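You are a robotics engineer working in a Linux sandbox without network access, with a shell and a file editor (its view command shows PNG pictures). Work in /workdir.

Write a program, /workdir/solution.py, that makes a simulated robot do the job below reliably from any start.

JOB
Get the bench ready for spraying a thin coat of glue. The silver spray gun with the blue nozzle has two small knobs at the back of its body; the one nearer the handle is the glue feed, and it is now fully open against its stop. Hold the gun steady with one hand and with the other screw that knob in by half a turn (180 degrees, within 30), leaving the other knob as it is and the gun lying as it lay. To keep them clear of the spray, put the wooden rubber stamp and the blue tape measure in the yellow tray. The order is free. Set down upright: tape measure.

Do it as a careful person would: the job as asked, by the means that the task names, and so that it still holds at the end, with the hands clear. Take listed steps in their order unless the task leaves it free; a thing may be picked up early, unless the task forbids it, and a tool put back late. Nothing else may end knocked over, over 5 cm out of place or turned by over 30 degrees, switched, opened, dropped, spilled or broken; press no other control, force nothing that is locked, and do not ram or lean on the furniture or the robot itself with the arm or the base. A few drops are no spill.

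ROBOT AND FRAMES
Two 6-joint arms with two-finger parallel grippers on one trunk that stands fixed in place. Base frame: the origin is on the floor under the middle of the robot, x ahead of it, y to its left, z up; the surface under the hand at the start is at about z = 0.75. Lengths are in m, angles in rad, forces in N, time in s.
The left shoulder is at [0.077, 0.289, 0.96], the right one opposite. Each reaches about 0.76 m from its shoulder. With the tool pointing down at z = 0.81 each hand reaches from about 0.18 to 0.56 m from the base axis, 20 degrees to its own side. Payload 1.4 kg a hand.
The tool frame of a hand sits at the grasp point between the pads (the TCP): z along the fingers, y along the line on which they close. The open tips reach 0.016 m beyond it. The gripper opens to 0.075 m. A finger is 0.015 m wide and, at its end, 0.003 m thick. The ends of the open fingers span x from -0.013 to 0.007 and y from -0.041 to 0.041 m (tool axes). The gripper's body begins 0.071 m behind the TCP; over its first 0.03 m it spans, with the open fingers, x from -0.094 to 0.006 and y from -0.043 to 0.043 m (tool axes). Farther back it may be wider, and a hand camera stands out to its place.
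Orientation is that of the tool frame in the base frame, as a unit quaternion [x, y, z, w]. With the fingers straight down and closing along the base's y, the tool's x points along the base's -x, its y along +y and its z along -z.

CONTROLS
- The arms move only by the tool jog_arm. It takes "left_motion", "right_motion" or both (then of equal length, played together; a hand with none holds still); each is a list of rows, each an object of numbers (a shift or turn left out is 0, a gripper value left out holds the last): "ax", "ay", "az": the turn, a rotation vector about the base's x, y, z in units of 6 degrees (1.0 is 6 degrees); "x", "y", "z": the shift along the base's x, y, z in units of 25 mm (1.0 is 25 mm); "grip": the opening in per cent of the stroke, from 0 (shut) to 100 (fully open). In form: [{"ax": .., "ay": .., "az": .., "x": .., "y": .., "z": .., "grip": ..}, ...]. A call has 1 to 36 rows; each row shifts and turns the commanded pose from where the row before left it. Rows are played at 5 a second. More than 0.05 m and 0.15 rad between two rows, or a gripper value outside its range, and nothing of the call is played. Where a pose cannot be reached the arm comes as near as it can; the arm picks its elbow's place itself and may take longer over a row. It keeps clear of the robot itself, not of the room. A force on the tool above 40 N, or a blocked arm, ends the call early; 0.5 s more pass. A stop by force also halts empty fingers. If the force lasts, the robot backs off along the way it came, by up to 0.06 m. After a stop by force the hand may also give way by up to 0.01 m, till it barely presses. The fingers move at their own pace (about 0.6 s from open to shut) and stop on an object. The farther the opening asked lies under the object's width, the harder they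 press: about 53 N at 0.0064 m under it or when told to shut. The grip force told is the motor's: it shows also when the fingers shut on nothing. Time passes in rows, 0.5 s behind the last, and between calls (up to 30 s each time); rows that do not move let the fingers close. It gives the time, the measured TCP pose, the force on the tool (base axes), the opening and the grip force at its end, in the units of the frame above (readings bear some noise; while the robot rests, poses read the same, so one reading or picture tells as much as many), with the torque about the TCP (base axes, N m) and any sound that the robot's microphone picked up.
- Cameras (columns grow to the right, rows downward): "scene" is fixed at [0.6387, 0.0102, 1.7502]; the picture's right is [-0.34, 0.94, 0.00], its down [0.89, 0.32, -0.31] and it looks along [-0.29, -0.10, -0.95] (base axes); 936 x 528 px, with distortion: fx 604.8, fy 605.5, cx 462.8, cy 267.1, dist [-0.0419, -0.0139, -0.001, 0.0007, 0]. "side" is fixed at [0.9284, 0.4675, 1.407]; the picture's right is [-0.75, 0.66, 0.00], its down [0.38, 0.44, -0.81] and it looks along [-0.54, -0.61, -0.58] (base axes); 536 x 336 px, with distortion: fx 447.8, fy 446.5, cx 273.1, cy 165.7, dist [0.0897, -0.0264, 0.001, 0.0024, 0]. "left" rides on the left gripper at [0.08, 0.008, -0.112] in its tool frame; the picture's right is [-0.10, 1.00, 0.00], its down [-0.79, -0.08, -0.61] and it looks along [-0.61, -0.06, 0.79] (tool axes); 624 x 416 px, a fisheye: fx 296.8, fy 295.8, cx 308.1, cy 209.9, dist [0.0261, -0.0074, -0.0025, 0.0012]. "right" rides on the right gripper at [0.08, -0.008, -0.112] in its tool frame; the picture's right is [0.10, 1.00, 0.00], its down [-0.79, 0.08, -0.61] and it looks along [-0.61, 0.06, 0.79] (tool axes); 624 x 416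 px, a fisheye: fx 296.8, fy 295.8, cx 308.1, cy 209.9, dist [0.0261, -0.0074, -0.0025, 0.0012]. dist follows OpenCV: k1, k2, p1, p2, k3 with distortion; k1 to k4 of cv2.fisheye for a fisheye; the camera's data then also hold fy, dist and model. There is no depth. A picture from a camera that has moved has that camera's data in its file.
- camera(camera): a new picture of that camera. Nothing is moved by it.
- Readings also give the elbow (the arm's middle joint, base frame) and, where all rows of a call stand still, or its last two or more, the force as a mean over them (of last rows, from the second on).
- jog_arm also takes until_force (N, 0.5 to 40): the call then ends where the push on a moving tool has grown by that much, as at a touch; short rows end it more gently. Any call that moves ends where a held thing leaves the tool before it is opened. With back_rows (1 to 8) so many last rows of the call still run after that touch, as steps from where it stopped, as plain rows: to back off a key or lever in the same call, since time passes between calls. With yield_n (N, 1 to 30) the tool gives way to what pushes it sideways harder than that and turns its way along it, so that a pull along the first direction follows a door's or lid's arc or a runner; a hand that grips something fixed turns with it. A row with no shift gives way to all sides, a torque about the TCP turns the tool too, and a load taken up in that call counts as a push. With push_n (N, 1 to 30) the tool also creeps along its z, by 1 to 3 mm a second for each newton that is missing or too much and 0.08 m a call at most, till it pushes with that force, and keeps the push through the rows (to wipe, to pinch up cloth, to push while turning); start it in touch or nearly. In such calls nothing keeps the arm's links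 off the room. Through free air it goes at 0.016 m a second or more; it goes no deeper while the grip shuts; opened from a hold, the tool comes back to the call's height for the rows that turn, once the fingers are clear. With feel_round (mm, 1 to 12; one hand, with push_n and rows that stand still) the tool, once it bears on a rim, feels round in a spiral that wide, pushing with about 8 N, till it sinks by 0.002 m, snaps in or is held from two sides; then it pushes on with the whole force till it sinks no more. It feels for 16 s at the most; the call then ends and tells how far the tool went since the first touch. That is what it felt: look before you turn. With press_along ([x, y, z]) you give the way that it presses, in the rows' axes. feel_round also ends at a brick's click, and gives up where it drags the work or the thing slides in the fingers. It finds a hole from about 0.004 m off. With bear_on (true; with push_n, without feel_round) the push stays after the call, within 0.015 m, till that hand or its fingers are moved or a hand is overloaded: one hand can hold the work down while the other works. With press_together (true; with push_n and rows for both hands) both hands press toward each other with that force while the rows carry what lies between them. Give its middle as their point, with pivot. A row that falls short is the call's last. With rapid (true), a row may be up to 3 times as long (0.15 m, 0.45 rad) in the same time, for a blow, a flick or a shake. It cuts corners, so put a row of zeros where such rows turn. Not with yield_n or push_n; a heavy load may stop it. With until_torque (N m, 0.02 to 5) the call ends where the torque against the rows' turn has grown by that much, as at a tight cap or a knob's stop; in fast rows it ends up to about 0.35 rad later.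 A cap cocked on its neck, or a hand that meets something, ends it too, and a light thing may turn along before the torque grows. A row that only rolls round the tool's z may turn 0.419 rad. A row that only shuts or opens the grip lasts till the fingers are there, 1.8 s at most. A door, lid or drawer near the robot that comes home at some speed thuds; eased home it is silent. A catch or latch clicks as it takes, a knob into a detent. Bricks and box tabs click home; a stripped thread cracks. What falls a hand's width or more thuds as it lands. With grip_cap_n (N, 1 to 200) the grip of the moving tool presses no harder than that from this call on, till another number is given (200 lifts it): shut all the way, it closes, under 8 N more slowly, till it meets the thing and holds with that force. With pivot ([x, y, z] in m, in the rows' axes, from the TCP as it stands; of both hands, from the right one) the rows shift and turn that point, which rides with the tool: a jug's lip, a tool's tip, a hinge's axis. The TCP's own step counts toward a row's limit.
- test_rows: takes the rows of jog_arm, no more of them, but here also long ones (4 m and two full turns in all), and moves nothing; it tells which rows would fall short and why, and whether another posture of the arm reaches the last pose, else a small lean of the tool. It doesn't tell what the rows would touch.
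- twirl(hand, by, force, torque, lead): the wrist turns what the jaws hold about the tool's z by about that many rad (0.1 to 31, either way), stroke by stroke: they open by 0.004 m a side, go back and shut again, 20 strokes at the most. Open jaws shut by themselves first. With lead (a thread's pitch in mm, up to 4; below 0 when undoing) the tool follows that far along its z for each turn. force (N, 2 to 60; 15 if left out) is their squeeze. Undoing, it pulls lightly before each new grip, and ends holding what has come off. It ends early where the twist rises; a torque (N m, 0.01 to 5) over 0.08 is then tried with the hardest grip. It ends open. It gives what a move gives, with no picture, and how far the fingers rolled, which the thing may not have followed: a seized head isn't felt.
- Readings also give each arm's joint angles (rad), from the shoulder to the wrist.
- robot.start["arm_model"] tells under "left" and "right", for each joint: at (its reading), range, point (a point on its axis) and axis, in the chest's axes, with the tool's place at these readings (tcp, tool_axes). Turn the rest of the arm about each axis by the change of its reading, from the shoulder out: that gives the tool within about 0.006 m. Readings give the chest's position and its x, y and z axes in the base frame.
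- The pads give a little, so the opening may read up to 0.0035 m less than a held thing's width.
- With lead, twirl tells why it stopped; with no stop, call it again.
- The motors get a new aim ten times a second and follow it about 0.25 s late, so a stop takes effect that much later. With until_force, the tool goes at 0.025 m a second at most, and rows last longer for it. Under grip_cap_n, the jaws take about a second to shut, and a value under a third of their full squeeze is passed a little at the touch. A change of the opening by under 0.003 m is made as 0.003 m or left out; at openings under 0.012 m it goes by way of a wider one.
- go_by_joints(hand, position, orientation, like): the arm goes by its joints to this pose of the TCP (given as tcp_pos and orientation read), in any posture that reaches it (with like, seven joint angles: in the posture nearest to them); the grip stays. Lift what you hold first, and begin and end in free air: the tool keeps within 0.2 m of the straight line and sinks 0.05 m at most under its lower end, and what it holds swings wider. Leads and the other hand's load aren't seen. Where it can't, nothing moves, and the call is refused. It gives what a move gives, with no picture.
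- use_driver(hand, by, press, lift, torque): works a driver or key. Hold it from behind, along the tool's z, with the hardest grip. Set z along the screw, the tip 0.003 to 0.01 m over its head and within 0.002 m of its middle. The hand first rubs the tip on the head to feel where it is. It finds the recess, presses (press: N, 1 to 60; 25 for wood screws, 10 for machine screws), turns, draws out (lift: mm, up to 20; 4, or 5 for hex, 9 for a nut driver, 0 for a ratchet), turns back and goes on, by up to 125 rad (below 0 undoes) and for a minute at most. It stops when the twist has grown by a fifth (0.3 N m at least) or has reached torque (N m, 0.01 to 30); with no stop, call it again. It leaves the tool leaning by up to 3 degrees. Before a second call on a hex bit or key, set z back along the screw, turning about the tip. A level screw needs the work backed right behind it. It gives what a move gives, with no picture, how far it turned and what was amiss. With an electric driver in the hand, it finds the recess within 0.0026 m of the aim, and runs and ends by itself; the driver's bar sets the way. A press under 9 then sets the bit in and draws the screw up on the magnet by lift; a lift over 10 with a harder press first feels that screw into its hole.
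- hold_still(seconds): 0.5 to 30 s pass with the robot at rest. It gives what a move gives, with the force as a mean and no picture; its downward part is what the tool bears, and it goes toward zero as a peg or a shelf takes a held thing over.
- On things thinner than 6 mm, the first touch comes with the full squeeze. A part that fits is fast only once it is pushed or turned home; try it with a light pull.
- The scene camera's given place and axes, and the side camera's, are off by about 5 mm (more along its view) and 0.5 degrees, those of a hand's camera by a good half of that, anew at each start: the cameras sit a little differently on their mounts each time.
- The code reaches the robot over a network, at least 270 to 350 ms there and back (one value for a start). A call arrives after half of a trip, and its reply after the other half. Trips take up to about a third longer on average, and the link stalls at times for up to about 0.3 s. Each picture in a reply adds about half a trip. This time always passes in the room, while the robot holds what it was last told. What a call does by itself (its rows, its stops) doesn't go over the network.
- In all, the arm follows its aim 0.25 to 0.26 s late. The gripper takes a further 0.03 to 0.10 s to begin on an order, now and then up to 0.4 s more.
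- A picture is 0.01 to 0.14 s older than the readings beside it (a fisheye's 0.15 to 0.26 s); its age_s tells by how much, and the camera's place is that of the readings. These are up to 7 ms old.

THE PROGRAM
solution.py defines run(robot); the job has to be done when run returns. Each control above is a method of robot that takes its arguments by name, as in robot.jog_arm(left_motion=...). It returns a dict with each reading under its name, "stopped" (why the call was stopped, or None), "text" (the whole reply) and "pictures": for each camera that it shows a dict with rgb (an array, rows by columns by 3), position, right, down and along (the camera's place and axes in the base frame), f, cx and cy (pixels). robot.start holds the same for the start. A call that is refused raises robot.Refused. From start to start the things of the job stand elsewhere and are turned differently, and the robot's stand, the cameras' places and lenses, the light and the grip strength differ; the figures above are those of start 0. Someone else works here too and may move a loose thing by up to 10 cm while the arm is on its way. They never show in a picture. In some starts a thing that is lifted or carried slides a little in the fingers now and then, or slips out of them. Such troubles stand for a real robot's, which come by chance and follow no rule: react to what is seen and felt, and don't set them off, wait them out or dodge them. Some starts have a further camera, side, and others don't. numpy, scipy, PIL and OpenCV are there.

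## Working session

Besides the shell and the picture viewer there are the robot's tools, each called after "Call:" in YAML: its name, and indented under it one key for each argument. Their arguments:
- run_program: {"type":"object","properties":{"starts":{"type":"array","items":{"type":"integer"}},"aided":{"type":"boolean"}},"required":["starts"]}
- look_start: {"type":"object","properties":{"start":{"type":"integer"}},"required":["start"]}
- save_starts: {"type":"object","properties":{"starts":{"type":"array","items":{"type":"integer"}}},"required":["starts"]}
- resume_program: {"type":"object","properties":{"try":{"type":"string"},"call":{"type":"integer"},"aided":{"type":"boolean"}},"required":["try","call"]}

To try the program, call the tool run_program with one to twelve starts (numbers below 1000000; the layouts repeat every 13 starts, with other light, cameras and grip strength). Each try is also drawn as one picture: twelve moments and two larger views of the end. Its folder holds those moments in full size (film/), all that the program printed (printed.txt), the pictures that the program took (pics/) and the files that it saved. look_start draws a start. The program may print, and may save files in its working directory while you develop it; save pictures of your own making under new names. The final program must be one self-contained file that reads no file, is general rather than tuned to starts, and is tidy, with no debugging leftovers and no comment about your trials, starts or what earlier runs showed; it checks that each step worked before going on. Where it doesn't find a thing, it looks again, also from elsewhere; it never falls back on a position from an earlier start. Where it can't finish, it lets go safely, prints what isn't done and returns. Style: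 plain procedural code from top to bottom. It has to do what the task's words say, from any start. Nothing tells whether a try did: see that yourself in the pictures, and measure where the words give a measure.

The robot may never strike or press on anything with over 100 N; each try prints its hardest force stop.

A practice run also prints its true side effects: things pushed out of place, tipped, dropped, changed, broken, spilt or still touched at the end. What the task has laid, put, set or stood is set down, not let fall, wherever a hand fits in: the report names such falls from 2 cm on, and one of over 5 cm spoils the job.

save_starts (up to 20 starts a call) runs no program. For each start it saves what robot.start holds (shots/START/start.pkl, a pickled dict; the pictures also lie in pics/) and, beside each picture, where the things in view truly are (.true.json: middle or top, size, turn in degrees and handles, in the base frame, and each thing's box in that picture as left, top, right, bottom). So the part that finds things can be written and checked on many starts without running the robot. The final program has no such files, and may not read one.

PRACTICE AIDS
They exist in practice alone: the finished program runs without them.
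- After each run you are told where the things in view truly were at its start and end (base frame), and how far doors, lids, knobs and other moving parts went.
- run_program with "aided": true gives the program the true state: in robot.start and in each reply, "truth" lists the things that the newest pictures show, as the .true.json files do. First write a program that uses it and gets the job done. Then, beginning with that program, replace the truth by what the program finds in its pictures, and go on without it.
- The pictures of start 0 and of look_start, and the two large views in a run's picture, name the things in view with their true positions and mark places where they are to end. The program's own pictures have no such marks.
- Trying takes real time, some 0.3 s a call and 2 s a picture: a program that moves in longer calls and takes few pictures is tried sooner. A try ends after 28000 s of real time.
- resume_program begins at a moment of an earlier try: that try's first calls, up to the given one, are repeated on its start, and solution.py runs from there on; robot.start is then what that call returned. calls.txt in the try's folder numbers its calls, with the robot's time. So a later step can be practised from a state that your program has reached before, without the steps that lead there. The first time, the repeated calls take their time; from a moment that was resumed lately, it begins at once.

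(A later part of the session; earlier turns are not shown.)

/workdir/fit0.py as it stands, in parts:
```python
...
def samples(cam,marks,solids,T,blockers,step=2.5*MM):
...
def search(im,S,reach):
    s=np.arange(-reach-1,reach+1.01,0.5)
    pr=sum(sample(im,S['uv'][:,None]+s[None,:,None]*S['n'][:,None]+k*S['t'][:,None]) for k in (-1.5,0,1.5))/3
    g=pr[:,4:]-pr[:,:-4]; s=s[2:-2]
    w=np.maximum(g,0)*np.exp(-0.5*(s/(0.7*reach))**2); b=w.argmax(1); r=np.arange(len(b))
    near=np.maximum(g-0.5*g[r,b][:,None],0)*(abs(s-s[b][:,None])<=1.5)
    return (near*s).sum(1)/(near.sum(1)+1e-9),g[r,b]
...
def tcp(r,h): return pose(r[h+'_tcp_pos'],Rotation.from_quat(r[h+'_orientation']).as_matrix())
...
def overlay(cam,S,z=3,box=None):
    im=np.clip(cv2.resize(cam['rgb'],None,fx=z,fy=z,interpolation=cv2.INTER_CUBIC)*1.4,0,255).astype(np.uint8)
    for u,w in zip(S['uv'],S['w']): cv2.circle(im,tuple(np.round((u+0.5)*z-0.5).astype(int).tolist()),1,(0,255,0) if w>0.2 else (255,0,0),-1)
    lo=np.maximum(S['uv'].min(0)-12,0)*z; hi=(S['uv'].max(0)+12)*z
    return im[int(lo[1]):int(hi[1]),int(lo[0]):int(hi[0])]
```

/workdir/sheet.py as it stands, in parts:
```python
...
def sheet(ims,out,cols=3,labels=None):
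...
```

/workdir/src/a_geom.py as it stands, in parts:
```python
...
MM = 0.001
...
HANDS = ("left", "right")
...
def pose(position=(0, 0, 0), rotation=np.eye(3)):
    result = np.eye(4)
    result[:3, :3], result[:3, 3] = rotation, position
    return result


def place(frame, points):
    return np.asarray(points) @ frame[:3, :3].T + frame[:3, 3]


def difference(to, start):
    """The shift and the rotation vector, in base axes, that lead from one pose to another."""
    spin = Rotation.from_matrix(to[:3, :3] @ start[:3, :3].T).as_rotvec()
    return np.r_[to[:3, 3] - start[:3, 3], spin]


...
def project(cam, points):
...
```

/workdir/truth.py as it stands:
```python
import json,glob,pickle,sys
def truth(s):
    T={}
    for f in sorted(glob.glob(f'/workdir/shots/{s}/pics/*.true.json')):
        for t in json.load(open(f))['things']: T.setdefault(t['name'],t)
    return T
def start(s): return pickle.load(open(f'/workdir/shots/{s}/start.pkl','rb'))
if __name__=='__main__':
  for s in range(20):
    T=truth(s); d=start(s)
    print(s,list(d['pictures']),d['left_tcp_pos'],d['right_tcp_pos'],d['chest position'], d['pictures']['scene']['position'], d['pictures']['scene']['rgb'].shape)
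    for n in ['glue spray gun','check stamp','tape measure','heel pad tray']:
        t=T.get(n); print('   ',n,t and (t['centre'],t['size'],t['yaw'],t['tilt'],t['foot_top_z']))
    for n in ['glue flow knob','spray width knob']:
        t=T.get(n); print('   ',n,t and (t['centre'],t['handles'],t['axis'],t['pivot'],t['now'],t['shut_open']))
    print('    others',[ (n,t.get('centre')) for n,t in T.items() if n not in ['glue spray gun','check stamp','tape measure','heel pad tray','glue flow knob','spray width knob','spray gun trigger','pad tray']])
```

View /workdir/v/a.png

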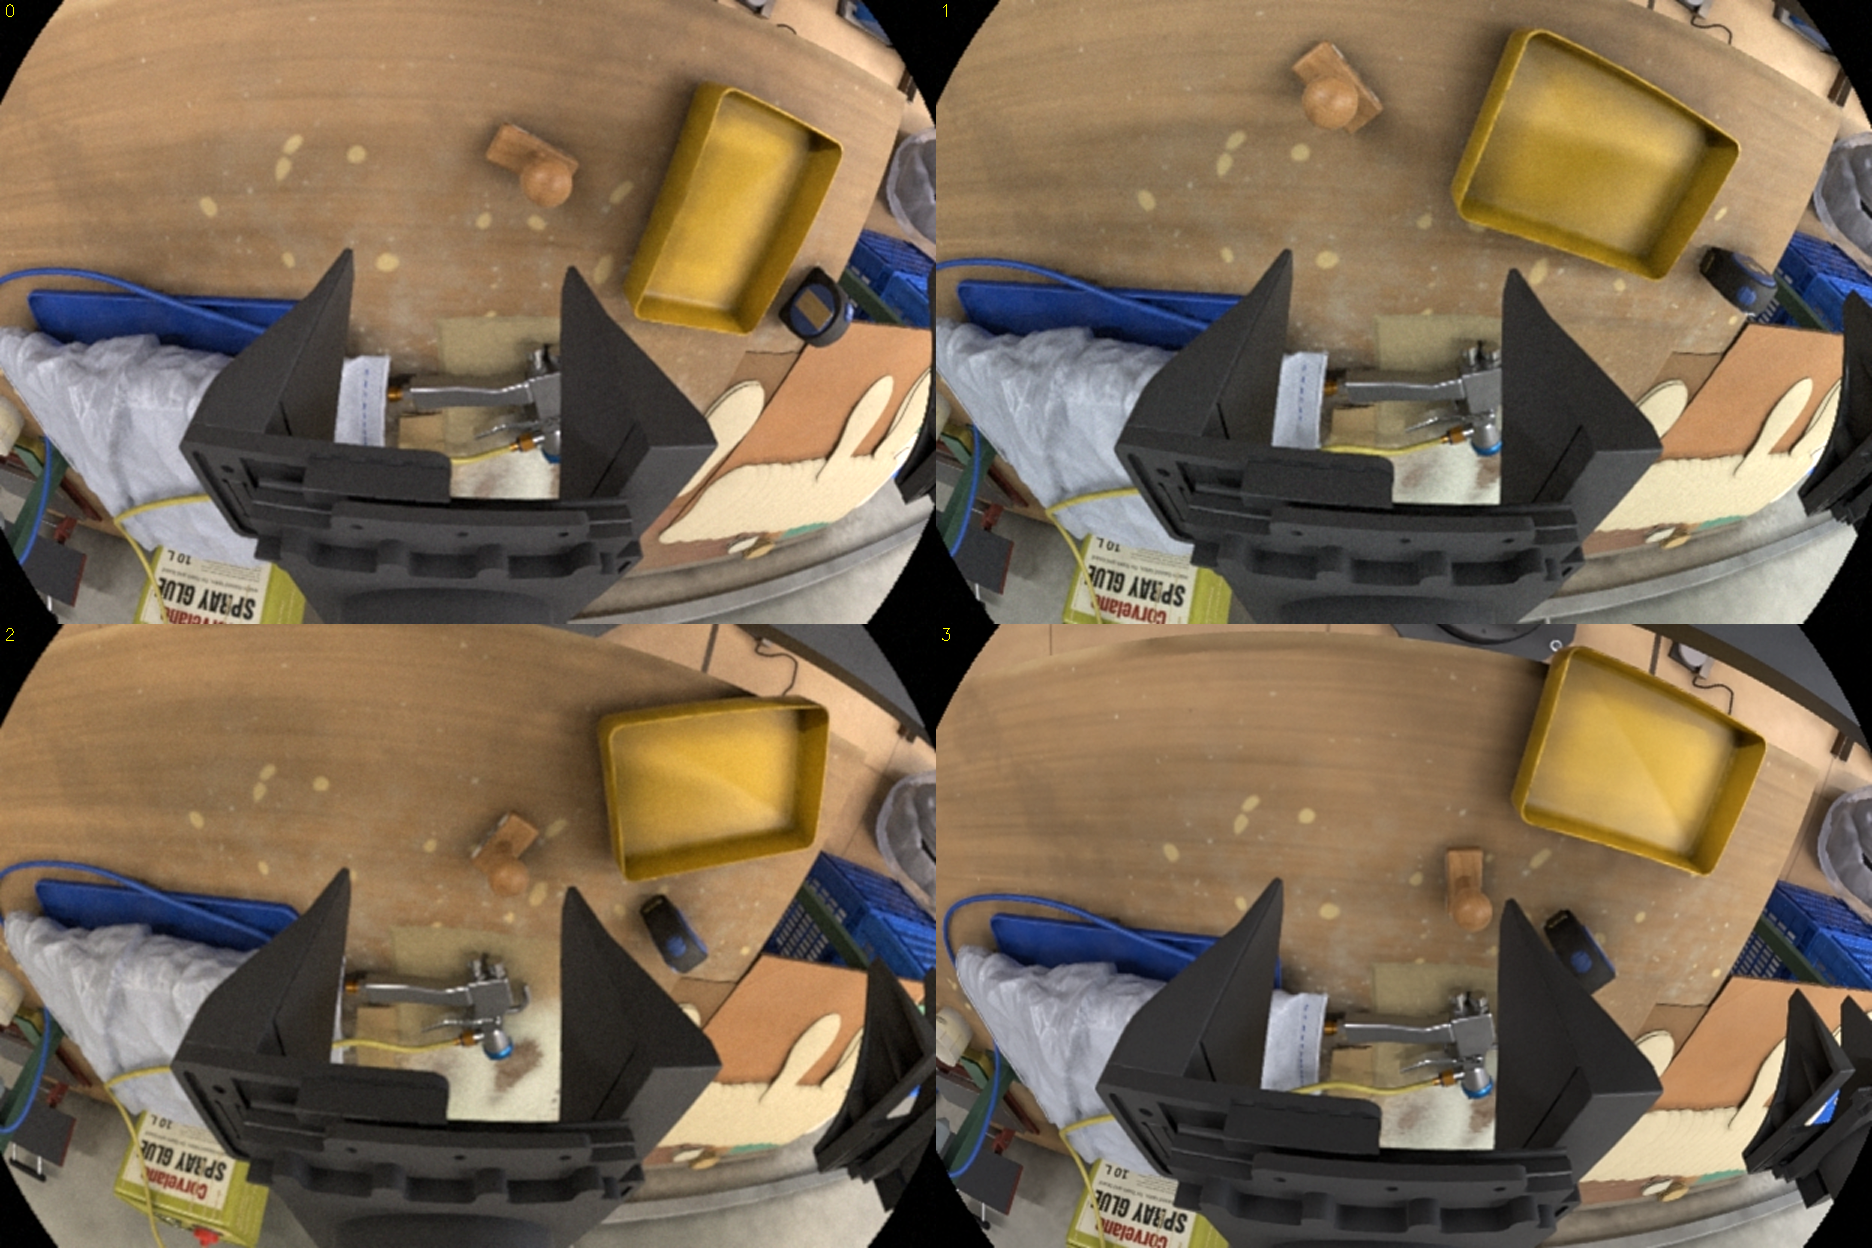

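```bash
cd /workdir; cat > t5.py <<'EOF'
from fit0 import *; import pickle,json; from sheet import sheet; from truth import start
np.set_printoptions(precision=1,suppress=True,linewidth=190,formatter={'float':lambda x:'%5.1f'%x})
V=[[v[0]+v[2]+('w' if v[4][v[2]+'_grip_width']>0.06 else 'n'),v[3],v[4][v[2]+'_grip_width'],tcp(v[4],v[2])] for v in pickle.load(open('views2.pkl','rb'))]
for s in range(20):
    d=start(s)
    for h in HANDS: V.append(['s%d'%s+h,d['pictures'][h],d[h+'_grip_width'],tcp(d,h)])
ZS=[16,12,6,0,-8,-16,-24,-34,-45]
def fm(P,w):
    marks=[]
    for s in (-1,1):
        outer=[(6.5,s*(w*500+P['t%d'%i]),z) for i,z in enumerate(ZS)]
        inner=[(P['x%d'%i],s*(w*500+P['gap']),z) for i,z in enumerate(ZS)]
        pts=outer[::-1]+[(6.5,s*(w*500+P['gap']),16)]+(inner if w>0.02 else [])
        marks.append(('path',np.array(pts)*MM,'light',-1))
    return marks
P=dict(gap=0)
for i,z in enumerate(ZS):
    P['t%d'%i]=np.interp(-z,[-16,-10,0,12,25,45],[2.3,3.5,5.1,7.5,13.1,21]); P['x%d'%i]=np.interp(-z,[-16,-10,0,12,25,45],[-4.4,-10.2,-18.5,-25.6,-33.8,-50])
keys=list(P); Pi=dict(P)
sig={k:4. for k in keys}; sig['gap']=0.01
def dark(cam):
    g=cv2.GaussianBlur(cam['rgb'].astype(np.float32).max(-1),(0,0),0.6); return g/150
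MP=[{'light':dark(v[1])} for v in V]; off={v[0]:np.zeros(4) for v in V}
for it,reach in enumerate([12,12,10,8,6,5,4,3,3,3,3,3,3,3,3,3]):
    G={}
    for n,(g,cam,w,T) in enumerate(V):
        if w<0.02: continue
        marks=fm(P,w); ap=lambda P:np.vstack([k[1] for k in fm(P,w)]); A0=ap(P); dA=[(ap({**P,k:P[k]+0.01})-A0)/0.01 for k in keys]
        Tn=T@pose(off[g][:3]); S=samples(cam,marks,[],Tn,[],1.5*MM); d,gr=search(MP[n]['light'],S,reach); d=d-off[g][3]
        wt=np.clip(gr/0.2,0,1)**2/(1+(d/(reach/3))**2)**2*np.minimum(S['ln'],2)/2/0.5**2
        Jx=np.stack([((project(cam,place(Tn,S['P']+e*1e-5))-S['uv'])*S['n']).sum(1)/1e-5 for e in np.eye(3)],1)
        Jp=np.stack([((D[S['i']]*(1-S['f'])+D[S['j']]*S['f'])*Jx).sum(1) for D in dA],1)
        G.setdefault(g,[]).append((np.c_[Jx,np.ones(len(d))],Jp,d,wt)); S['w']=wt; S['d']=d; MP[n]['S']=S
    H=np.diag([1/sig[k]**2 for k in keys]); b=H@np.array([Pi[k]-P[k] for k in keys]); keep=[]
    for g,l in G.items():
        J,Jp,d,w=[np.concatenate(x) for x in zip(*l)]; pr=np.diag(1/np.array([.002,.002,.002,.15])**2)
        K=np.linalg.inv(J.T@(J*w[:,None])+pr); Hxp=J.T@(Jp*w[:,None]); gx=J.T@(w*d)-pr@off[g]
        H+=Jp.T@(Jp*w[:,None])-Hxp.T@K@Hxp; b+=Jp.T@(w*d)-Hxp.T@K@gx; keep.append((g,K,Hxp,gx))
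    x=np.linalg.solve(H,b)*(it>0)
    for k,v in zip(keys,x): P[k]+=v
    for g,K,Hxp,gx in keep: off[g]=off[g]+K@(gx-Hxp@x)
print([(z,round(P['t%d'%i],1),round(P['x%d'%i],1)) for i,z in enumerate(ZS)])
sc=np.array([1000,1000,1000,1])
for g in [g for g in off if g[0]!='s']+['s0right','s0left','s3right','s3left','s7right','s7left']: print(g,off[g]*sc)
for h in HANDS:
    O=np.array([off['s%d'%s+h] for s in range(20)])*sc; print(h,O.mean(0),O.std(0),abs(O).max(0))
def ov(n):
    S=MP[n]['S']; k=S['P'][:,2]>-0.046; return overlay(V[n][1],{a:b[k] for a,b in S.items()},2)
ids=[1,15,7,33,36,46,55,58,61]
print([round(float(np.median(abs(m['S']['d']))),2) for m in MP if 'S' in m])
sheet([ov(i) for i in ids],'v/a.png',3,ids)
EOF
python3 t5.py
```

```text
[(16, np.float64(2.2), np.float64(-5.2)), (12, np.float64(3.1), np.float64(-8.8)), (6, np.float64(4.2), np.float64(-14.5)), (0, np.float64(5.3), np.float64(-19.2)), (-8, np.float64(6.5), np.float64(-24.0)), (-16, np.float64(9.1), np.float64(-29.0)), (-24, np.float64(12.6), np.float64(-34.0)), (-34, np.float64(16.8), np.float64(-41.2)), (-45, np.float64(21.3), np.float64(-49.0))]
003_start3rightw [  3.8  -2.6  -6.2  -0.1]
003_start3rightn [  5.0  -2.7  -8.2  -0.4]
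003_start3leftw [ -2.4  -2.0  -2.4   0.1]
004_start0rightw [ -2.4  -0.2   3.4   0.0]
004_start0rightn [  0.0  -0.5  -0.7  -0.2]
004_start0leftw [ -2.4  -0.4   3.3  -0.2]
005_start3rightn [  4.9  -2.7  -8.3  -0.5]
005_start3leftw [ -0.8  -3.6  -2.9  -0.0]
005_start3leftn [ -0.6  -3.0  -4.7  -0.1]
005_start7rightn [ -0.7   2.9   0.5  -0.3]
005_start7leftw [  2.3   1.8  -6.7   0.1]
005_start7leftn [  4.3   1.4  -9.5  -0.3]
s0right [ -1.9  -0.3   3.4   0.0]
s0left [  0.1   0.2   1.4   0.1]
s3right [  3.9  -2.4  -6.4  -0.1]
s3left [ -0.9  -2.0  -2.9   0.1]
s7right [ -2.7   3.0   5.5   0.1]
s7left [  2.7   2.4  -7.3   0.0]
left [  0.0  -0.1  -3.1   0.0] [  2.2   2.2   2.4   0.1] [  5.3   5.0   7.3   0.1]
right [ -0.7  -0.5  -1.7  -0.0] [  2.4   1.7   3.5   0.1] [  6.7   3.0   6.4   0.2]
[0.15, 0.44, 0.38, 0.77, 0.15, 1.0, 0.46, 0.31, 0.87, 0.69, 0.93, 0.51, 0.49, 0.49, 0.48, 0.24, 0.37, 0.67, 0.54, 0.62, 0.7, 2.1, 0.43, 0.39, 0.45, 0.63, 0.61, 0.46, 0.65, 0.53, 0.43, 0.59, 0.74, 0.19, 0.34, 0.48, 0.47, 0.72, 0.68, 0.62, 1.27, 0.91, 0.88, 0.62, 0.65, 0.79, 0.19, 0.38, 0.4, 0.62, 0.35, 0.16, 0.37, 0.23, 0.25, 0.27, 0.28, 0.18, 0.32, 0.25, 0.2, 0.26, 0.17, 0.25, 0.18, 0.27, 0.12, 0.2, 0.21, 0.16, 0.23, 0.25, 0.19, 0.21, 0.16, 0.2, 0.21, 0.27, 0.23, 0.25, 0.24, 0.22, 0.19, 0.31, 0.29, 0.24, 0.22, 0.18, 0.31, 0.32]
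```

View /workdir/v/a.png

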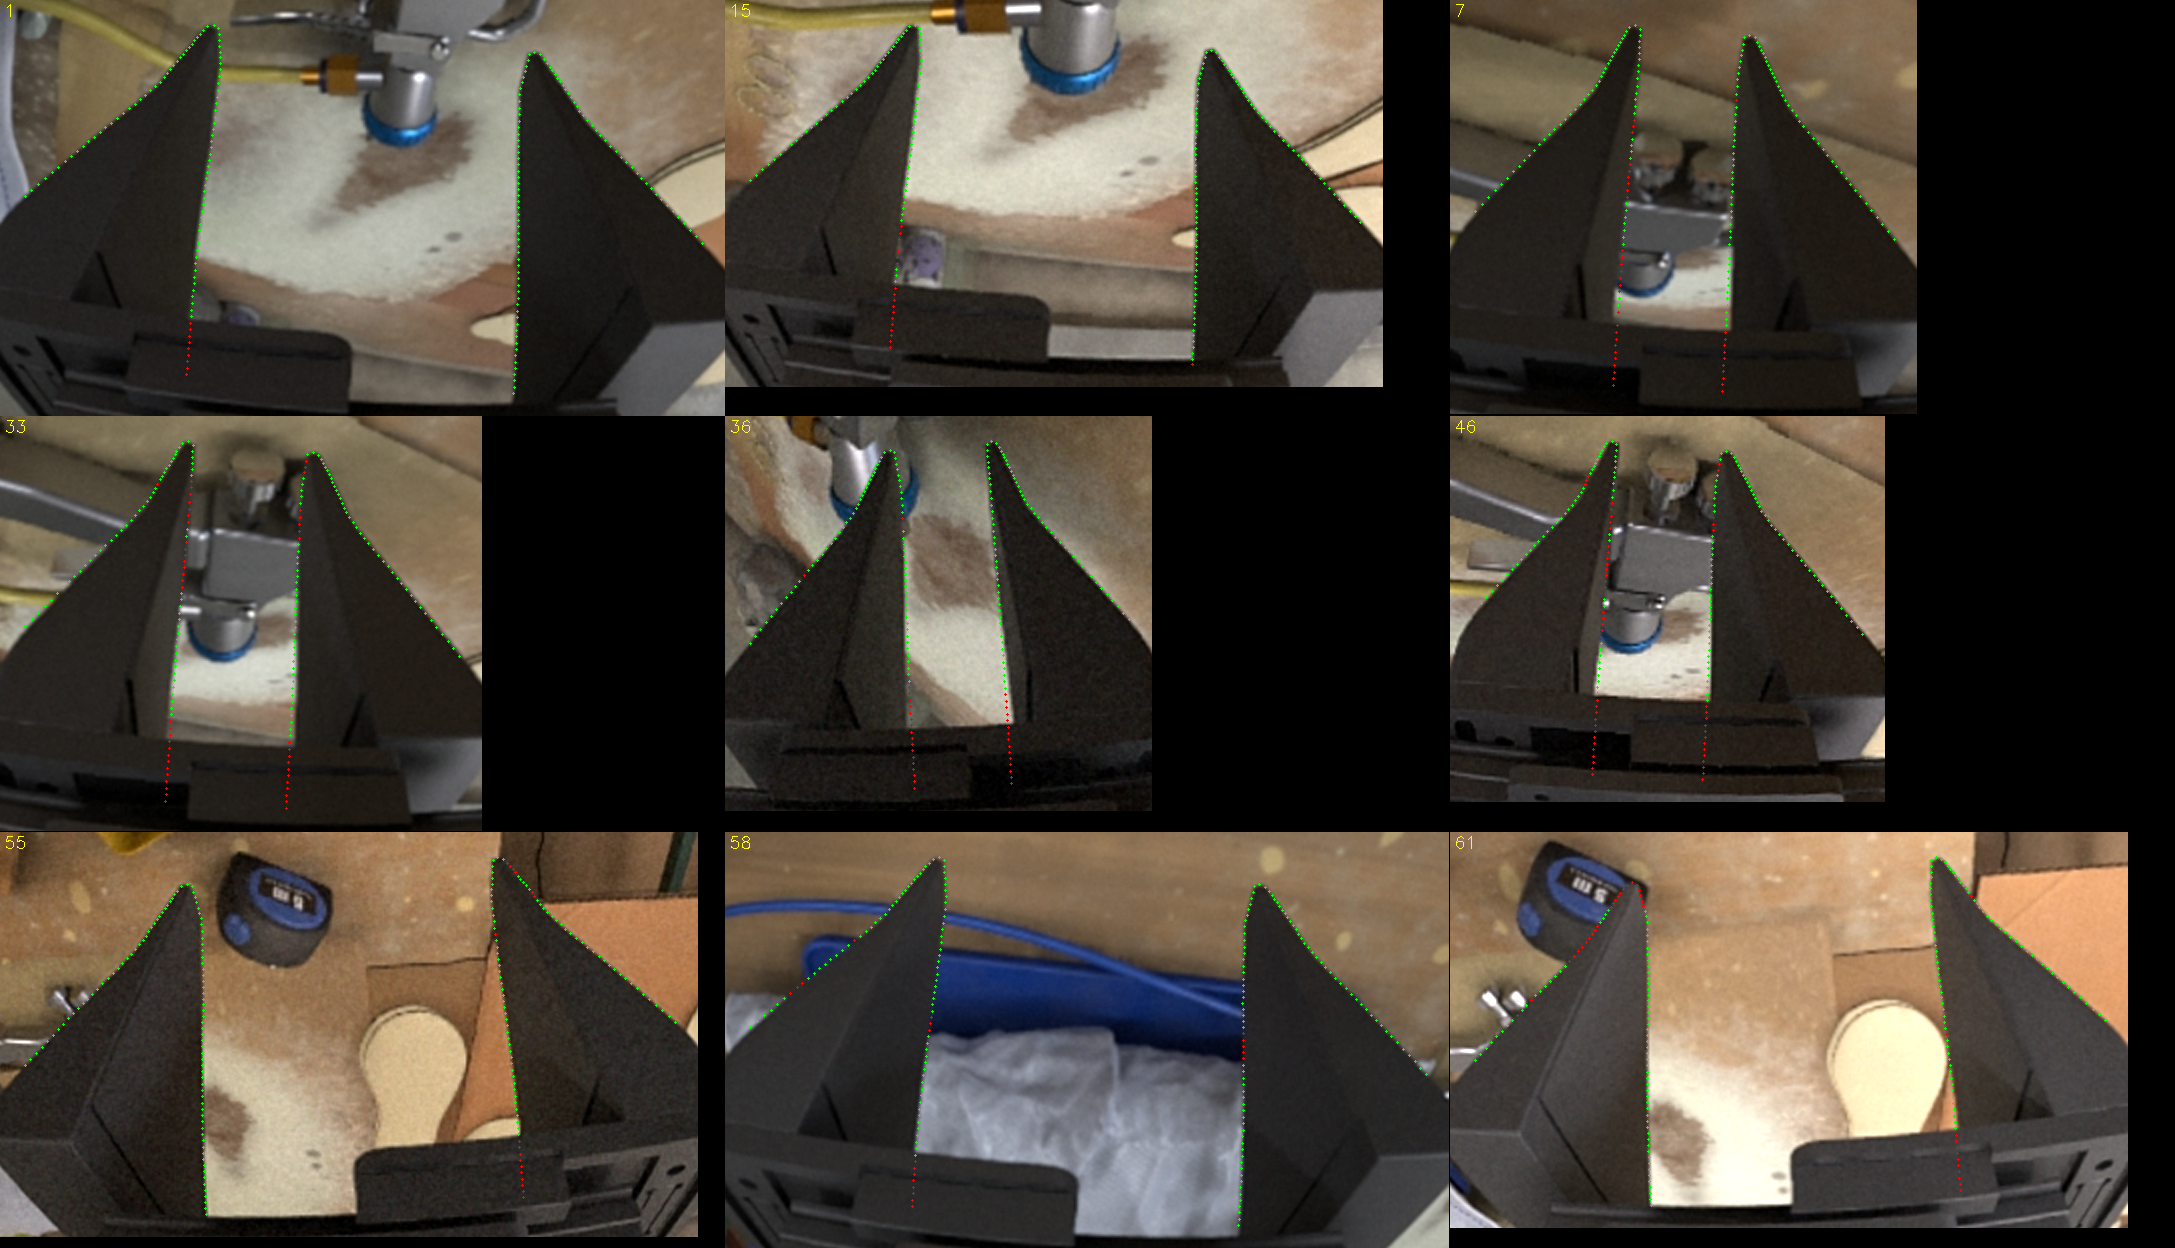

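```bash
cd /workdir; sed -e "s/sig\['gap'\]=0.01/sig['gap']=2/" -e "s/v\[0\]+v\[2\]+('w' if v\[4\]\[v\[2\]+'_grip_width'\]>0.06 else 'n')/'s'+v[0].split('start')[1]+v[2]/" t5.py > t6.py; cat >> t6.py <<'EOF'
print('gap',P['gap'])
json.dump(P,open('F.json','w'))
for n,(g,cam,w,T) in enumerate(V[:51]):
    if w<0.02: continue
    o=off[g].copy(); marks=fm(P,w)
    for reach in (6,4,3,3,3):
        Tn=T@pose(o[:3]); S=samples(cam,marks,[],Tn,[],1.5*MM); d,gr=search(MP[n]['light'],S,reach); d=d-o[3]
        wt=np.clip(gr/0.2,0,1)**2/(1+(d/(reach/3))**2)**2*np.minimum(S['ln'],2)/2/0.5**2
        J=np.c_[np.stack([((project(cam,place(Tn,S['P']+e*1e-5))-S['uv'])*S['n']).sum(1)/1e-5 for e in np.eye(3)],1),np.ones(len(d))]
        pr=np.diag(1/np.array([.003,.003,.003,.15])**2); o=o+np.linalg.solve(J.T@(J*wt[:,None])+pr,J.T@(wt*d)-pr@o)
    cp=place(np.linalg.inv(T),cam['position'])*1000
    print(n,g,'w%.1f'%(w*1000),'off',o*sc,'cam',cp,'g in tool',T[2,:3]*10,'res %.2f'%np.median(abs(d)))
EOF
python3 t6.py | cut -c1-200
```

```text
[(16, np.float64(-4.0), np.float64(-6.7)), (12, np.float64(2.6), np.float64(-10.5)), (6, np.float64(3.7), np.float64(-16.0)), (0, np.float64(4.8), np.float64(-20.9)), (-8, np.float64(6.1), np.float64(
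s0right [ -2.3  -0.2   6.5   0.1]
s0left [ -2.3  -0.5   6.2  -0.2]
s3right [  3.8  -2.5  -3.6   0.1]
s3left [ -1.5  -2.9   0.1  -0.1]
s7right [ -2.7   3.2   7.4   0.1]
s7left [  2.2   1.5  -3.2   0.1]
left [ -0.2  -0.3   0.2   0.0] [  2.3   2.3   2.5   0.1] [  5.3   4.9   6.2   0.2]
right [ -0.8  -0.4   1.3   0.0] [  2.4   1.7   3.4   0.1] [  6.8   3.2   8.9   0.1]
[0.26, 0.36, 0.45, 0.85, 0.16, 0.83, 0.57, 0.44, 0.77, 0.39, 0.64, 1.72, 0.68, 0.63, 0.35, 0.31, 0.24, 0.69, 0.5, 0.46, 0.9, 2.18, 0.58, 0.38, 0.63, 0.61, 0.62, 0.51, 0.67, 0.44, 0.56, 0.84, 0.58, 1.6
gap 0.8738019605922513
0 s3right w75.1 off [  3.7  -2.4  -3.7  -0.1] cam [ 79.4  -7.4 -112.1] g in tool [ -0.7   0.0 -10.0] res 0.15
1 s3right w75.1 off [  3.8  -2.7  -3.1  -0.1] cam [ 79.6  -7.9 -111.4] g in tool [ -3.2   0.0  -9.5] res 0.14
2 s3right w75.1 off [  6.2  -2.5  -0.4  -0.0] cam [ 81.7  -7.4 -108.9] g in tool [ -3.6   0.1  -9.3] res 0.17
3 s3right w75.1 off [  4.3  -2.1  -3.3  -0.1] cam [ 79.9  -7.0 -111.8] g in tool [ -3.4   0.1  -9.4] res 0.15
4 s3right w75.1 off [  3.7  -2.5  -3.2  -0.1] cam [ 79.6  -7.8 -111.6] g in tool [ -4.9   0.0  -8.7] res 0.12
5 s3right w22.6 off [  4.5  -3.0  -4.0  -0.1] cam [ 80.0  -8.1 -111.7] g in tool [ -4.9   0.0  -8.7] res 0.51
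7 s3right w24.1 off [  3.1  -2.4  -1.9   0.2] cam [ 79.8  -7.5 -111.6] g in tool [ -4.9   0.0  -8.7] res 0.40
8 s3right w24.1 off [  3.6  -2.5  -2.8   0.1] cam [ 79.6  -7.2 -111.6] g in tool [ -4.5   4.9  -7.5] res 0.32
9 s3right w24.1 off [  3.2  -2.4  -3.5   0.0] cam [ 79.2  -7.7 -111.8] g in tool [ -4.4  -4.9  -7.5] res 0.34
10 s3left w75.1 off [ -1.7  -2.7   0.1   0.0] cam [ 79.5   8.7 -112.3] g in tool [ -5.0   0.0  -8.6] res 0.24
11 s3left w75.1 off [ -1.3  -2.6  -0.5   0.0] cam [ 79.7   7.9 -113.0] g in tool [ -6.4   0.0  -7.7] res 0.40
12 s3left w75.1 off [ -2.4  -1.9   0.6  -0.0] cam [ 79.2   8.4 -111.6] g in tool [ -7.0  -0.1  -7.1] res 0.21
13 s3right w24.1 off [  4.6  -2.7  -4.3  -0.2] cam [ 79.8  -7.5 -111.7] g in tool [ -4.9  -0.0  -8.7] res 0.48
14 s0right w75.1 off [ -2.2   0.2   6.6   0.1] cam [ 80.1  -7.3 -112.0] g in tool [ -5.0   0.0  -8.6] res 0.15
15 s0right w75.1 off [ -2.2  -0.3   6.1   0.1] cam [ 80.2  -7.7 -112.2] g in tool [ -5.0   0.0  -8.7] res 0.22
16 s0right w75.1 off [ -2.6   0.0   6.6   0.1] cam [ 79.8  -7.3 -112.2] g in tool [ -7.0   0.0  -7.2] res 0.18
17 s0right w75.1 off [ -2.4  -0.2   6.4   0.1] cam [ 80.0  -7.3 -112.3] g in tool [ -6.4   0.0  -7.7] res 0.22
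18 s0right w75.1 off [ -3.0  -0.2   6.4  -0.0] cam [ 79.6  -7.6 -112.4] g in tool [ -4.8  -0.0  -8.8] res 0.18
19 s0right w24.1 off [ -2.4  -0.1   6.8   0.1] cam [ 80.4  -7.5 -112.0] g in tool [ -5.2  -0.0  -8.6] res 0.50
20 s0right w24.1 off [ -2.3  -0.1   6.5   0.2] cam [ 80.0  -7.3 -112.3] g in tool [ -4.4   4.9  -7.5] res 0.46
21 s0right w24.1 off [ -2.0  -0.5   5.2   0.3] cam [ 80.0  -7.8 -112.4] g in tool [ -4.4  -4.9  -7.5] res 0.43
22 s0right w24.1 off [ -0.6  -0.3   9.1   0.2] cam [ 80.3  -7.5 -108.0] g in tool [ -0.8  -0.0 -10.0] res 0.62
23 s0left w75.1 off [ -2.7  -0.4   6.5  -0.1] cam [ 78.7   7.6 -111.7] g in tool [ -7.6   0.0  -6.5] res 0.41
24 s0left w75.1 off [ -2.3  -0.6   5.8  -0.0] cam [ 78.8   6.9 -112.2] g in tool [ -8.7   0.1  -5.0] res 0.42
25 s3right w26.7 off [  3.4  -2.8  -3.1   0.1] cam [ 79.3  -7.8 -111.8] g in tool [ -4.7   0.0  -8.8] res 0.42
26 s3right w26.7 off [  3.8  -2.3  -3.8   0.1] cam [ 79.5  -7.3 -112.0] g in tool [ -4.3  -4.1  -8.0] res 0.39
27 s3right w26.7 off [  3.9  -2.7  -3.3  -0.0] cam [ 79.6  -7.4 -111.6] g in tool [ -4.6  -0.1  -8.9] res 0.44
28 s3right w26.7 off [  3.2  -2.6  -2.4  -0.0] cam [ 79.7  -7.4 -111.9] g in tool [ -4.3   4.2  -8.0] res 0.35
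29 s3right w26.7 off [  2.7  -2.5  -1.8   0.1] cam [ 79.3  -7.4 -111.4] g in tool [ -3.6   6.3  -6.8] res 0.49
30 s3right w26.7 off [  3.7  -2.5  -3.3  -0.0] cam [ 79.4  -7.5 -111.7] g in tool [ -4.6   0.1  -8.9] res 0.41
31 s3right w26.7 off [  3.8  -2.7  -3.7   0.0] cam [ 79.5  -7.8 -111.6] g in tool [ -4.3  -4.1  -8.0] res 0.41
32 s3right w26.7 off [  3.3  -2.9  -2.9   0.1] cam [ 79.3  -7.5 -111.8] g in tool [ -4.6  -0.0  -8.9] res 0.39
33 s3right w26.7 off [  4.0  -2.4  -3.6  -0.0] cam [ 79.6  -7.4 -111.6] g in tool [ -4.8  -0.0  -8.8] res 0.30
34 s3left w75.1 off [ -0.9  -3.7   0.2  -0.0] cam [ 80.2   7.1 -112.6] g in tool [ -1.9  -7.1  -6.8] res 0.22
35 s3left w22.6 off [ -1.6  -3.1   0.1   0.1] cam [ 79.3   7.7 -112.6] g in tool [ -1.8  -7.1  -6.8] res 0.24
36 s3left w22.6 off [ -1.2  -3.3  -0.9   0.1] cam [ 79.3   7.3 -113.0] g in tool [ -1.8  -7.1  -6.8] res 0.32
37 s3left w22.6 off [ -1.5  -3.0  -0.1   0.1] cam [ 79.2   7.6 -112.3] g in tool [ -2.3  -7.4  -6.3] res 0.30
38 s7right w26.5 off [ -2.4   3.3   7.9   0.1] cam [ 80.3  -7.3 -111.8] g in tool [ -4.8   0.0  -8.8] res 0.36
39 s7right w26.5 off [ -2.6   3.0   6.1   0.1] cam [ 79.7  -7.4 -112.5] g in tool [ -4.3  -4.2  -8.0] res 0.40
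40 s7right w26.5 off [ -3.0   3.1   7.2   0.1] cam [ 79.7  -7.1 -112.4] g in tool [ -4.6  -0.1  -8.9] res 0.40
41 s7right w26.5 off [ -2.5   3.7   7.3   0.1] cam [ 80.0  -6.7 -112.1] g in tool [ -4.3   4.2  -8.0] res 0.48
42 s7right w26.5 off [ -3.3   3.7   9.2   0.1] cam [ 80.1  -6.9 -111.8] g in tool [ -3.7   6.4  -6.8] res 0.40
43 s7right w26.5 off [ -2.4   3.4   6.3   0.0] cam [ 79.9  -7.1 -112.1] g in tool [ -4.5   0.0  -8.9] res 0.48
44 s7right w26.5 off [ -2.5   2.9   6.4   0.1] cam [ 79.8  -7.7 -112.4] g in tool [ -4.3  -4.1  -8.0] res 0.44
45 s7right w26.5 off [ -2.6   2.9   7.1   0.1] cam [ 79.9  -7.5 -112.1] g in tool [ -4.6  -0.1  -8.9] res 0.34
46 s7right w26.5 off [ -2.4   3.4   6.8  -0.0] cam [ 80.1  -6.9 -112.3] g in tool [ -4.8  -0.1  -8.8] res 0.40
47 s7left w75.0 off [  2.2   1.7  -3.5   0.1] cam [ 80.6   7.3 -112.6] g in tool [ -1.9  -7.1  -6.8] res 0.13
48 s7left w22.4 off [  2.5   1.3  -3.3   0.2] cam [ 80.9   6.6 -112.8] g in tool [ -1.9  -7.1  -6.8] res 0.35
49 s7left w22.4 off [  2.7   1.2  -4.1   0.1] cam [ 80.8   6.7 -112.8] g in tool [ -1.8  -7.0  -6.9] res 0.34
50 s7left w22.4 off [  1.9   1.4  -2.5   0.0] cam [ 80.8   6.9 -112.7] g in tool [ -2.3  -7.4  -6.3] res 0.45
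```

```bash
cd /workdir; python3 - <<'EOF'
s=open('t6.py').read()
s=s.replace("ZS=[16,12","""def camf(c):
    R=np.stack([c['right'],c['down'],c['along']],1); u,_,v=np.linalg.svd(R); return pose(c['position'],u@v)
for h in HANDS:
    Ms=[np.linalg.inv(camf(v[1]))@v[3] for v in V[51:] if v[0].endswith(h)]
    M=pose(np.mean([m[:3,3] for m in Ms],0),Rotation.from_matrix([m[:3,:3] for m in Ms]).mean().as_matrix())
    print(h,np.linalg.inv(M)[:3,3]*1000,np.std([difference(m,M) for m in Ms],0)*1000)
    for v in V:
        if v[0].endswith(h): v[3]=camf(v[1])@M
ZS=[16,12""").replace("sig['gap']=2","sig['gap']=2; sig['t0']=0.01; P['t0']=Pi['t0']=2.2").replace("round(P['t%d'%i],1),round(P['x%d'%i],1)","round(float(P['t%d'%i]),1),round(float(P['x%d'%i]),1)")
open('t6.py','w').write(s)
EOF
python3 t6.py | cut -c1-250 | grep -v "^\[0"
```

```text
left [ 80.2   7.8 -113.0] [  0.7   0.7   0.4   1.2   1.4   0.8]
right [ 80.1  -7.8 -112.1] [  0.5   0.5   0.5   1.0   1.2   0.8]
[(16, 2.2, -5.9), (12, 3.2, -9.7), (6, 4.2, -15.2), (0, 5.3, -20.0), (-8, 6.6, -24.9), (-16, 8.8, -29.8), (-24, 12.3, -34.7), (-34, 16.5, -41.8), (-45, 21.1, -49.6)]
s0right [ -2.7  -0.4   5.0   0.2]
s0left [ -1.3   0.3   3.8   0.0]
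s3right [  3.8  -2.8  -5.0  -0.0]
s3left [ -1.2  -2.9  -1.6   0.1]
s7right [ -3.6   2.7   7.5   0.0]
s7left [  1.4   2.3  -4.9   0.1]
left [ -0.4  -0.2  -1.0   0.0] [  2.2   2.3   2.3   0.1] [  4.5   4.3   4.9   0.2]
right [ -1.2  -0.4   0.3  -0.0] [  2.5   1.6   3.3   0.1] [  7.5   2.8   7.5   0.2]
gap 0.6074431855937839
0 s3right w75.1 off [  3.9  -2.8  -4.8  -0.0] cam [ 80.1  -7.8 -112.1] g in tool [ -0.7   0.0 -10.0] res 0.15
1 s3right w75.1 off [  3.8  -2.8  -4.8  -0.1] cam [ 80.1  -7.8 -112.1] g in tool [ -3.2   0.0  -9.5] res 0.15
2 s3right w75.1 off [  3.8  -2.8  -4.7  -0.1] cam [ 80.1  -7.8 -112.1] g in tool [ -3.5   0.1  -9.4] res 0.12
3 s3right w75.1 off [  3.8  -2.8  -4.7  -0.1] cam [ 80.1  -7.8 -112.1] g in tool [ -3.3   0.1  -9.4] res 0.14
4 s3right w75.1 off [  3.8  -2.8  -4.7  -0.1] cam [ 80.1  -7.8 -112.1] g in tool [ -4.9   0.0  -8.7] res 0.15
5 s3right w22.6 off [  3.8  -2.8  -4.8  -0.0] cam [ 80.1  -7.8 -112.1] g in tool [ -4.9   0.0  -8.7] res 0.36
7 s3right w24.1 off [  3.1  -2.7  -3.6   0.1] cam [ 80.1  -7.8 -112.1] g in tool [ -4.9   0.0  -8.7] res 0.33
8 s3right w24.1 off [  3.5  -2.8  -4.2  -0.0] cam [ 80.1  -7.8 -112.1] g in tool [ -4.4   4.9  -7.5] res 0.38
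9 s3right w24.1 off [  4.3  -2.8  -5.8  -0.1] cam [ 80.1  -7.8 -112.1] g in tool [ -4.4  -4.9  -7.5] res 0.36
10 s3left w75.1 off [ -1.3  -3.0  -1.1   0.0] cam [ 80.2   7.8 -113.0] g in tool [ -5.1   0.1  -8.6] res 0.31
11 s3left w75.1 off [ -1.1  -3.0  -1.5   0.0] cam [ 80.2   7.8 -113.0] g in tool [ -6.4   0.0  -7.7] res 0.39
12 s3left w75.1 off [ -1.3  -2.9  -1.3  -0.0] cam [ 80.2   7.8 -113.0] g in tool [ -7.1  -0.0  -7.0] res 0.30
13 s3right w24.1 off [  4.3  -2.8  -5.8  -0.2] cam [ 80.1  -7.8 -112.1] g in tool [ -4.9  -0.1  -8.7] res 0.34
14 s0right w75.1 off [ -2.7  -0.4   5.5   0.0] cam [ 80.1  -7.8 -112.1] g in tool [ -5.0   0.0  -8.6] res 0.20
15 s0right w75.1 off [ -2.8  -0.4   5.3   0.1] cam [ 80.1  -7.8 -112.1] g in tool [ -5.0   0.0  -8.7] res 0.20
16 s0right w75.1 off [ -2.8  -0.4   5.5   0.0] cam [ 80.1  -7.8 -112.1] g in tool [ -7.0   0.0  -7.2] res 0.22
17 s0right w75.1 off [ -2.8  -0.4   5.4   0.1] cam [ 80.1  -7.8 -112.1] g in tool [ -6.4   0.0  -7.7] res 0.22
18 s0right w75.1 off [ -2.8  -0.4   5.3   0.1] cam [ 80.1  -7.8 -112.1] g in tool [ -4.8   0.0  -8.8] res 0.22
19 s0right w24.1 off [ -2.6  -0.4   4.7   0.1] cam [ 80.1  -7.8 -112.1] g in tool [ -5.2   0.0  -8.5] res 0.45
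20 s0right w24.1 off [ -2.9  -0.6   5.8   0.0] cam [ 80.1  -7.8 -112.1] g in tool [ -4.4   4.9  -7.5] res 0.53
21 s0right w24.1 off [ -1.9  -0.4   3.1   0.2] cam [ 80.1  -7.8 -112.1] g in tool [ -4.4  -4.9  -7.5] res 0.41
22 s0right w24.1 off [ -3.3  -0.3   6.0   0.2] cam [ 80.1  -7.8 -112.1] g in tool [ -0.7  -0.0 -10.0] res 0.51
23 s0left w75.1 off [ -1.3   0.3   4.2  -0.0] cam [ 80.2   7.8 -113.0] g in tool [ -7.6   0.0  -6.5] res 0.37
24 s0left w75.1 off [ -1.3   0.3   4.1  -0.1] cam [ 80.2   7.8 -113.0] g in tool [ -8.7   0.1  -5.0] res 0.39
25 s3right w26.7 off [  3.8  -2.8  -5.1  -0.1] cam [ 80.1  -7.8 -112.1] g in tool [ -4.7   0.0  -8.8] res 0.33
26 s3right w26.7 off [  4.2  -2.8  -5.7  -0.1] cam [ 80.1  -7.8 -112.1] g in tool [ -4.3  -4.1  -8.0] res 0.37
27 s3right w26.7 off [  4.1  -2.8  -5.6  -0.1] cam [ 80.1  -7.8 -112.1] g in tool [ -4.6  -0.1  -8.9] res 0.43
28 s3right w26.7 off [  3.4  -2.8  -4.0  -0.1] cam [ 80.1  -7.8 -112.1] g in tool [ -4.3   4.2  -8.0] res 0.40
29 s3right w26.7 off [  3.0  -2.7  -3.4  -0.0] cam [ 80.1  -7.8 -112.1] g in tool [ -3.6   6.3  -6.8] res 0.41
30 s3right w26.7 off [  4.1  -2.8  -5.5  -0.1] cam [ 80.1  -7.8 -112.1] g in tool [ -4.6   0.1  -8.9] res 0.42
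31 s3right w26.7 off [  4.4  -2.8  -6.1  -0.1] cam [ 80.1  -7.8 -112.1] g in tool [ -4.3  -4.1  -8.0] res 0.42
32 s3right w26.7 off [  3.8  -2.8  -4.9  -0.1] cam [ 80.1  -7.8 -112.1] g in tool [ -4.6  -0.1  -8.9] res 0.30
33 s3right w26.7 off [  4.1  -2.8  -5.5  -0.1] cam [ 80.1  -7.8 -112.1] g in tool [ -4.8  -0.1  -8.8] res 0.33
34 s3left w75.1 off [ -1.3  -2.9  -1.1  -0.0] cam [ 80.2   7.8 -113.0] g in tool [ -1.9  -7.1  -6.8] res 0.25
35 s3left w22.6 off [ -1.7  -2.9  -0.8   0.1] cam [ 80.2   7.8 -113.0] g in tool [ -1.8  -7.1  -6.8] res 0.28
36 s3left w22.6 off [ -1.3  -2.9  -1.4   0.0] cam [ 80.2   7.8 -113.0] g in tool [ -1.8  -7.1  -6.8] res 0.35
37 s3left w22.6 off [ -1.4  -2.9  -1.2   0.1] cam [ 80.2   7.8 -113.0] g in tool [ -2.3  -7.4  -6.3] res 0.31
38 s7right w26.5 off [ -2.9   2.6   6.0  -0.0] cam [ 80.1  -7.8 -112.1] g in tool [ -4.8   0.0  -8.8] res 0.38
39 s7right w26.5 off [ -2.4   2.6   4.9   0.0] cam [ 80.1  -7.8 -112.1] g in tool [ -4.3  -4.2  -8.0] res 0.40
40 s7right w26.5 off [ -3.0   2.6   6.2   0.1] cam [ 80.1  -7.8 -112.1] g in tool [ -4.6  -0.1  -8.9] res 0.39
41 s7right w26.5 off [ -3.8   2.8   7.8   0.1] cam [ 80.1  -7.8 -112.1] g in tool [ -4.3   4.2  -8.0] res 0.31
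42 s7right w26.5 off [ -3.9   2.7   8.0   0.0] cam [ 80.1  -7.8 -112.1] g in tool [ -3.7   6.3  -6.8] res 0.31
43 s7right w26.5 off [ -2.8   2.6   5.6   0.1] cam [ 80.1  -7.8 -112.1] g in tool [ -4.6   0.1  -8.9] res 0.36
44 s7right w26.5 off [ -2.4   2.6   5.0   0.0] cam [ 80.1  -7.8 -112.1] g in tool [ -4.3  -4.1  -8.0] res 0.40
45 s7right w26.5 off [ -3.1   2.6   6.3   0.0] cam [ 80.1  -7.8 -112.1] g in tool [ -4.6  -0.1  -8.9] res 0.38
46 s7right w26.5 off [ -3.3   2.7   6.8   0.1] cam [ 80.1  -7.8 -112.1] g in tool [ -4.8  -0.1  -8.8] res 0.37
47 s7left w75.0 off [  1.4   2.2  -5.1   0.1] cam [ 80.2   7.8 -113.0] g in tool [ -1.9  -7.1  -6.8] res 0.15
48 s7left w22.4 off [  1.5   2.4  -5.2   0.1] cam [ 80.2   7.8 -113.0] g in tool [ -1.9  -7.1  -6.8] res 0.33
49 s7left w22.4 off [  1.8   2.4  -5.7   0.0] cam [ 80.2   7.8 -113.0] g in tool [ -1.9  -7.0  -6.8] res 0.35
50 s7left w22.4 off [  1.7   2.4  -5.3  -0.0] cam [ 80.2   7.8 -113.0] g in tool [ -2.3  -7.4  -6.3] res 0.37
```

```bash
cd /workdir; python3 -c "
from truth import *
for s in range(13):
    T=truth(s); d=start(s)
    f=lambda n:(T[n]['centre'][:2],T[n]['yaw']) if n in T else None
    print(s,'stamp',f('check stamp'),'tape',f('tape measure'),'tray',f('heel pad tray'),'gun',f('glue spray gun'),[round(x,2) for x in d['left_tcp_pos']+d['right_tcp_pos']])
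"; cat runs/005_start3/calls.txt | head -5
```

```text
0 stamp ([0.349, -0.141], -112.0) tape ([0.448, 0.185], 161.0) tray ([0.372, 0.037], 174.0) gun ([0.618, -0.128], 21.0) [0.32, 0.1, 0.95, 0.34, -0.19, 0.95]
1 stamp ([0.304, -0.244], -137.0) tape ([0.405, 0.149], -94.0) tray ([0.33, -0.047], -101.0) gun ([0.618, -0.128], 21.0) [0.32, 0.09, 0.95, 0.33, -0.21, 0.95]
2 stamp ([0.39, -0.107], -27.0) tape ([0.448, 0.083], -122.0) tray ([0.289, 0.061], 114.0) gun ([0.618, -0.128], 21.0) [0.31, 0.13, 0.98, 0.29, -0.16, 0.99]
3 stamp ([0.27, -0.102], -1.0) tape ([0.457, 0.086], -99.0) tray ([0.314, 0.139], -95.0) gun ([0.618, -0.128], 21.0) [0.3, 0.14, 0.99, 0.33, -0.52, 0.95]
4 stamp ([0.39, -0.214], 159.0) tape ([0.508, 0.202], -60.0) tray ([0.339, 0.103], -24.0) gun ([0.668, -0.078], 21.0) [0.36, 0.16, 0.95, 0.3, -0.15, 0.98]
5 stamp ([0.397, -0.08], 10.0) tape ([0.449, 0.045], -128.0) tray ([0.266, 0.05], 85.0) gun ([0.618, -0.078], 21.0) [0.36, 0.17, 0.95, 0.3, -0.14, 0.99]
6 stamp ([0.27, -0.099], -93.0) tape ([0.441, -0.027], 116.0) tray ([0.295, 0.134], -24.0) gun ([0.618, -0.128], 21.0) [0.32, 0.11, 0.95, 0.35, -0.18, 0.95]
7 stamp ([0.307, -0.232], -124.0) tape ([0.469, 0.133], 50.0) tray ([0.314, -0.051], -145.0) gun ([0.618, -0.128], 21.0) [0.27, 0.05, 1.0, 0.38, -0.24, 0.95]
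8 stamp ([0.306, -0.194], 151.0) tape ([0.431, 0.041], -22.0) tray ([0.298, -0.006], -91.0) gun ([0.618, -0.128], 21.0) [0.27, 0.04, 0.95, 0.31, -0.24, 1.02]
9 stamp ([0.38, -0.139], 156.0) tape ([0.461, 0.196], -114.0) tray ([0.327, 0.0], -172.0) gun ([0.618, -0.128], 21.0) [0.32, 0.1, 0.95, 0.3, -0.15, 0.99]
10 stamp ([0.442, -0.127], -76.0) tape ([0.442, -0.016], -174.0) tray ([0.336, 0.145], -99.0) gun ([0.618, -0.128], 21.0) [0.26, 0.08, 0.98, 0.36, -0.17, 0.95]
11 stamp ([0.263, -0.006], -21.0) tape ([0.431, 0.155], -47.0) tray ([0.294, 0.151], 79.0) gun ([0.618, -0.128], 21.0) [0.31, 0.13, 0.99, 0.31, -0.13, 0.99]
12 stamp ([0.423, -0.204], 151.0) tape ([0.397, -0.03], 32.0) tray ([0.299, 0.151], -41.0) gun ([0.618, -0.128], 21.0) [0.32, 0.1, 0.95, 0.35, -0.18, 0.95]
1 1.7 s jog_arm
2 5.6 s jog_arm
3 7.7 s jog_arm
4 8.1 s camera
5 9.3 s jog_arm
```

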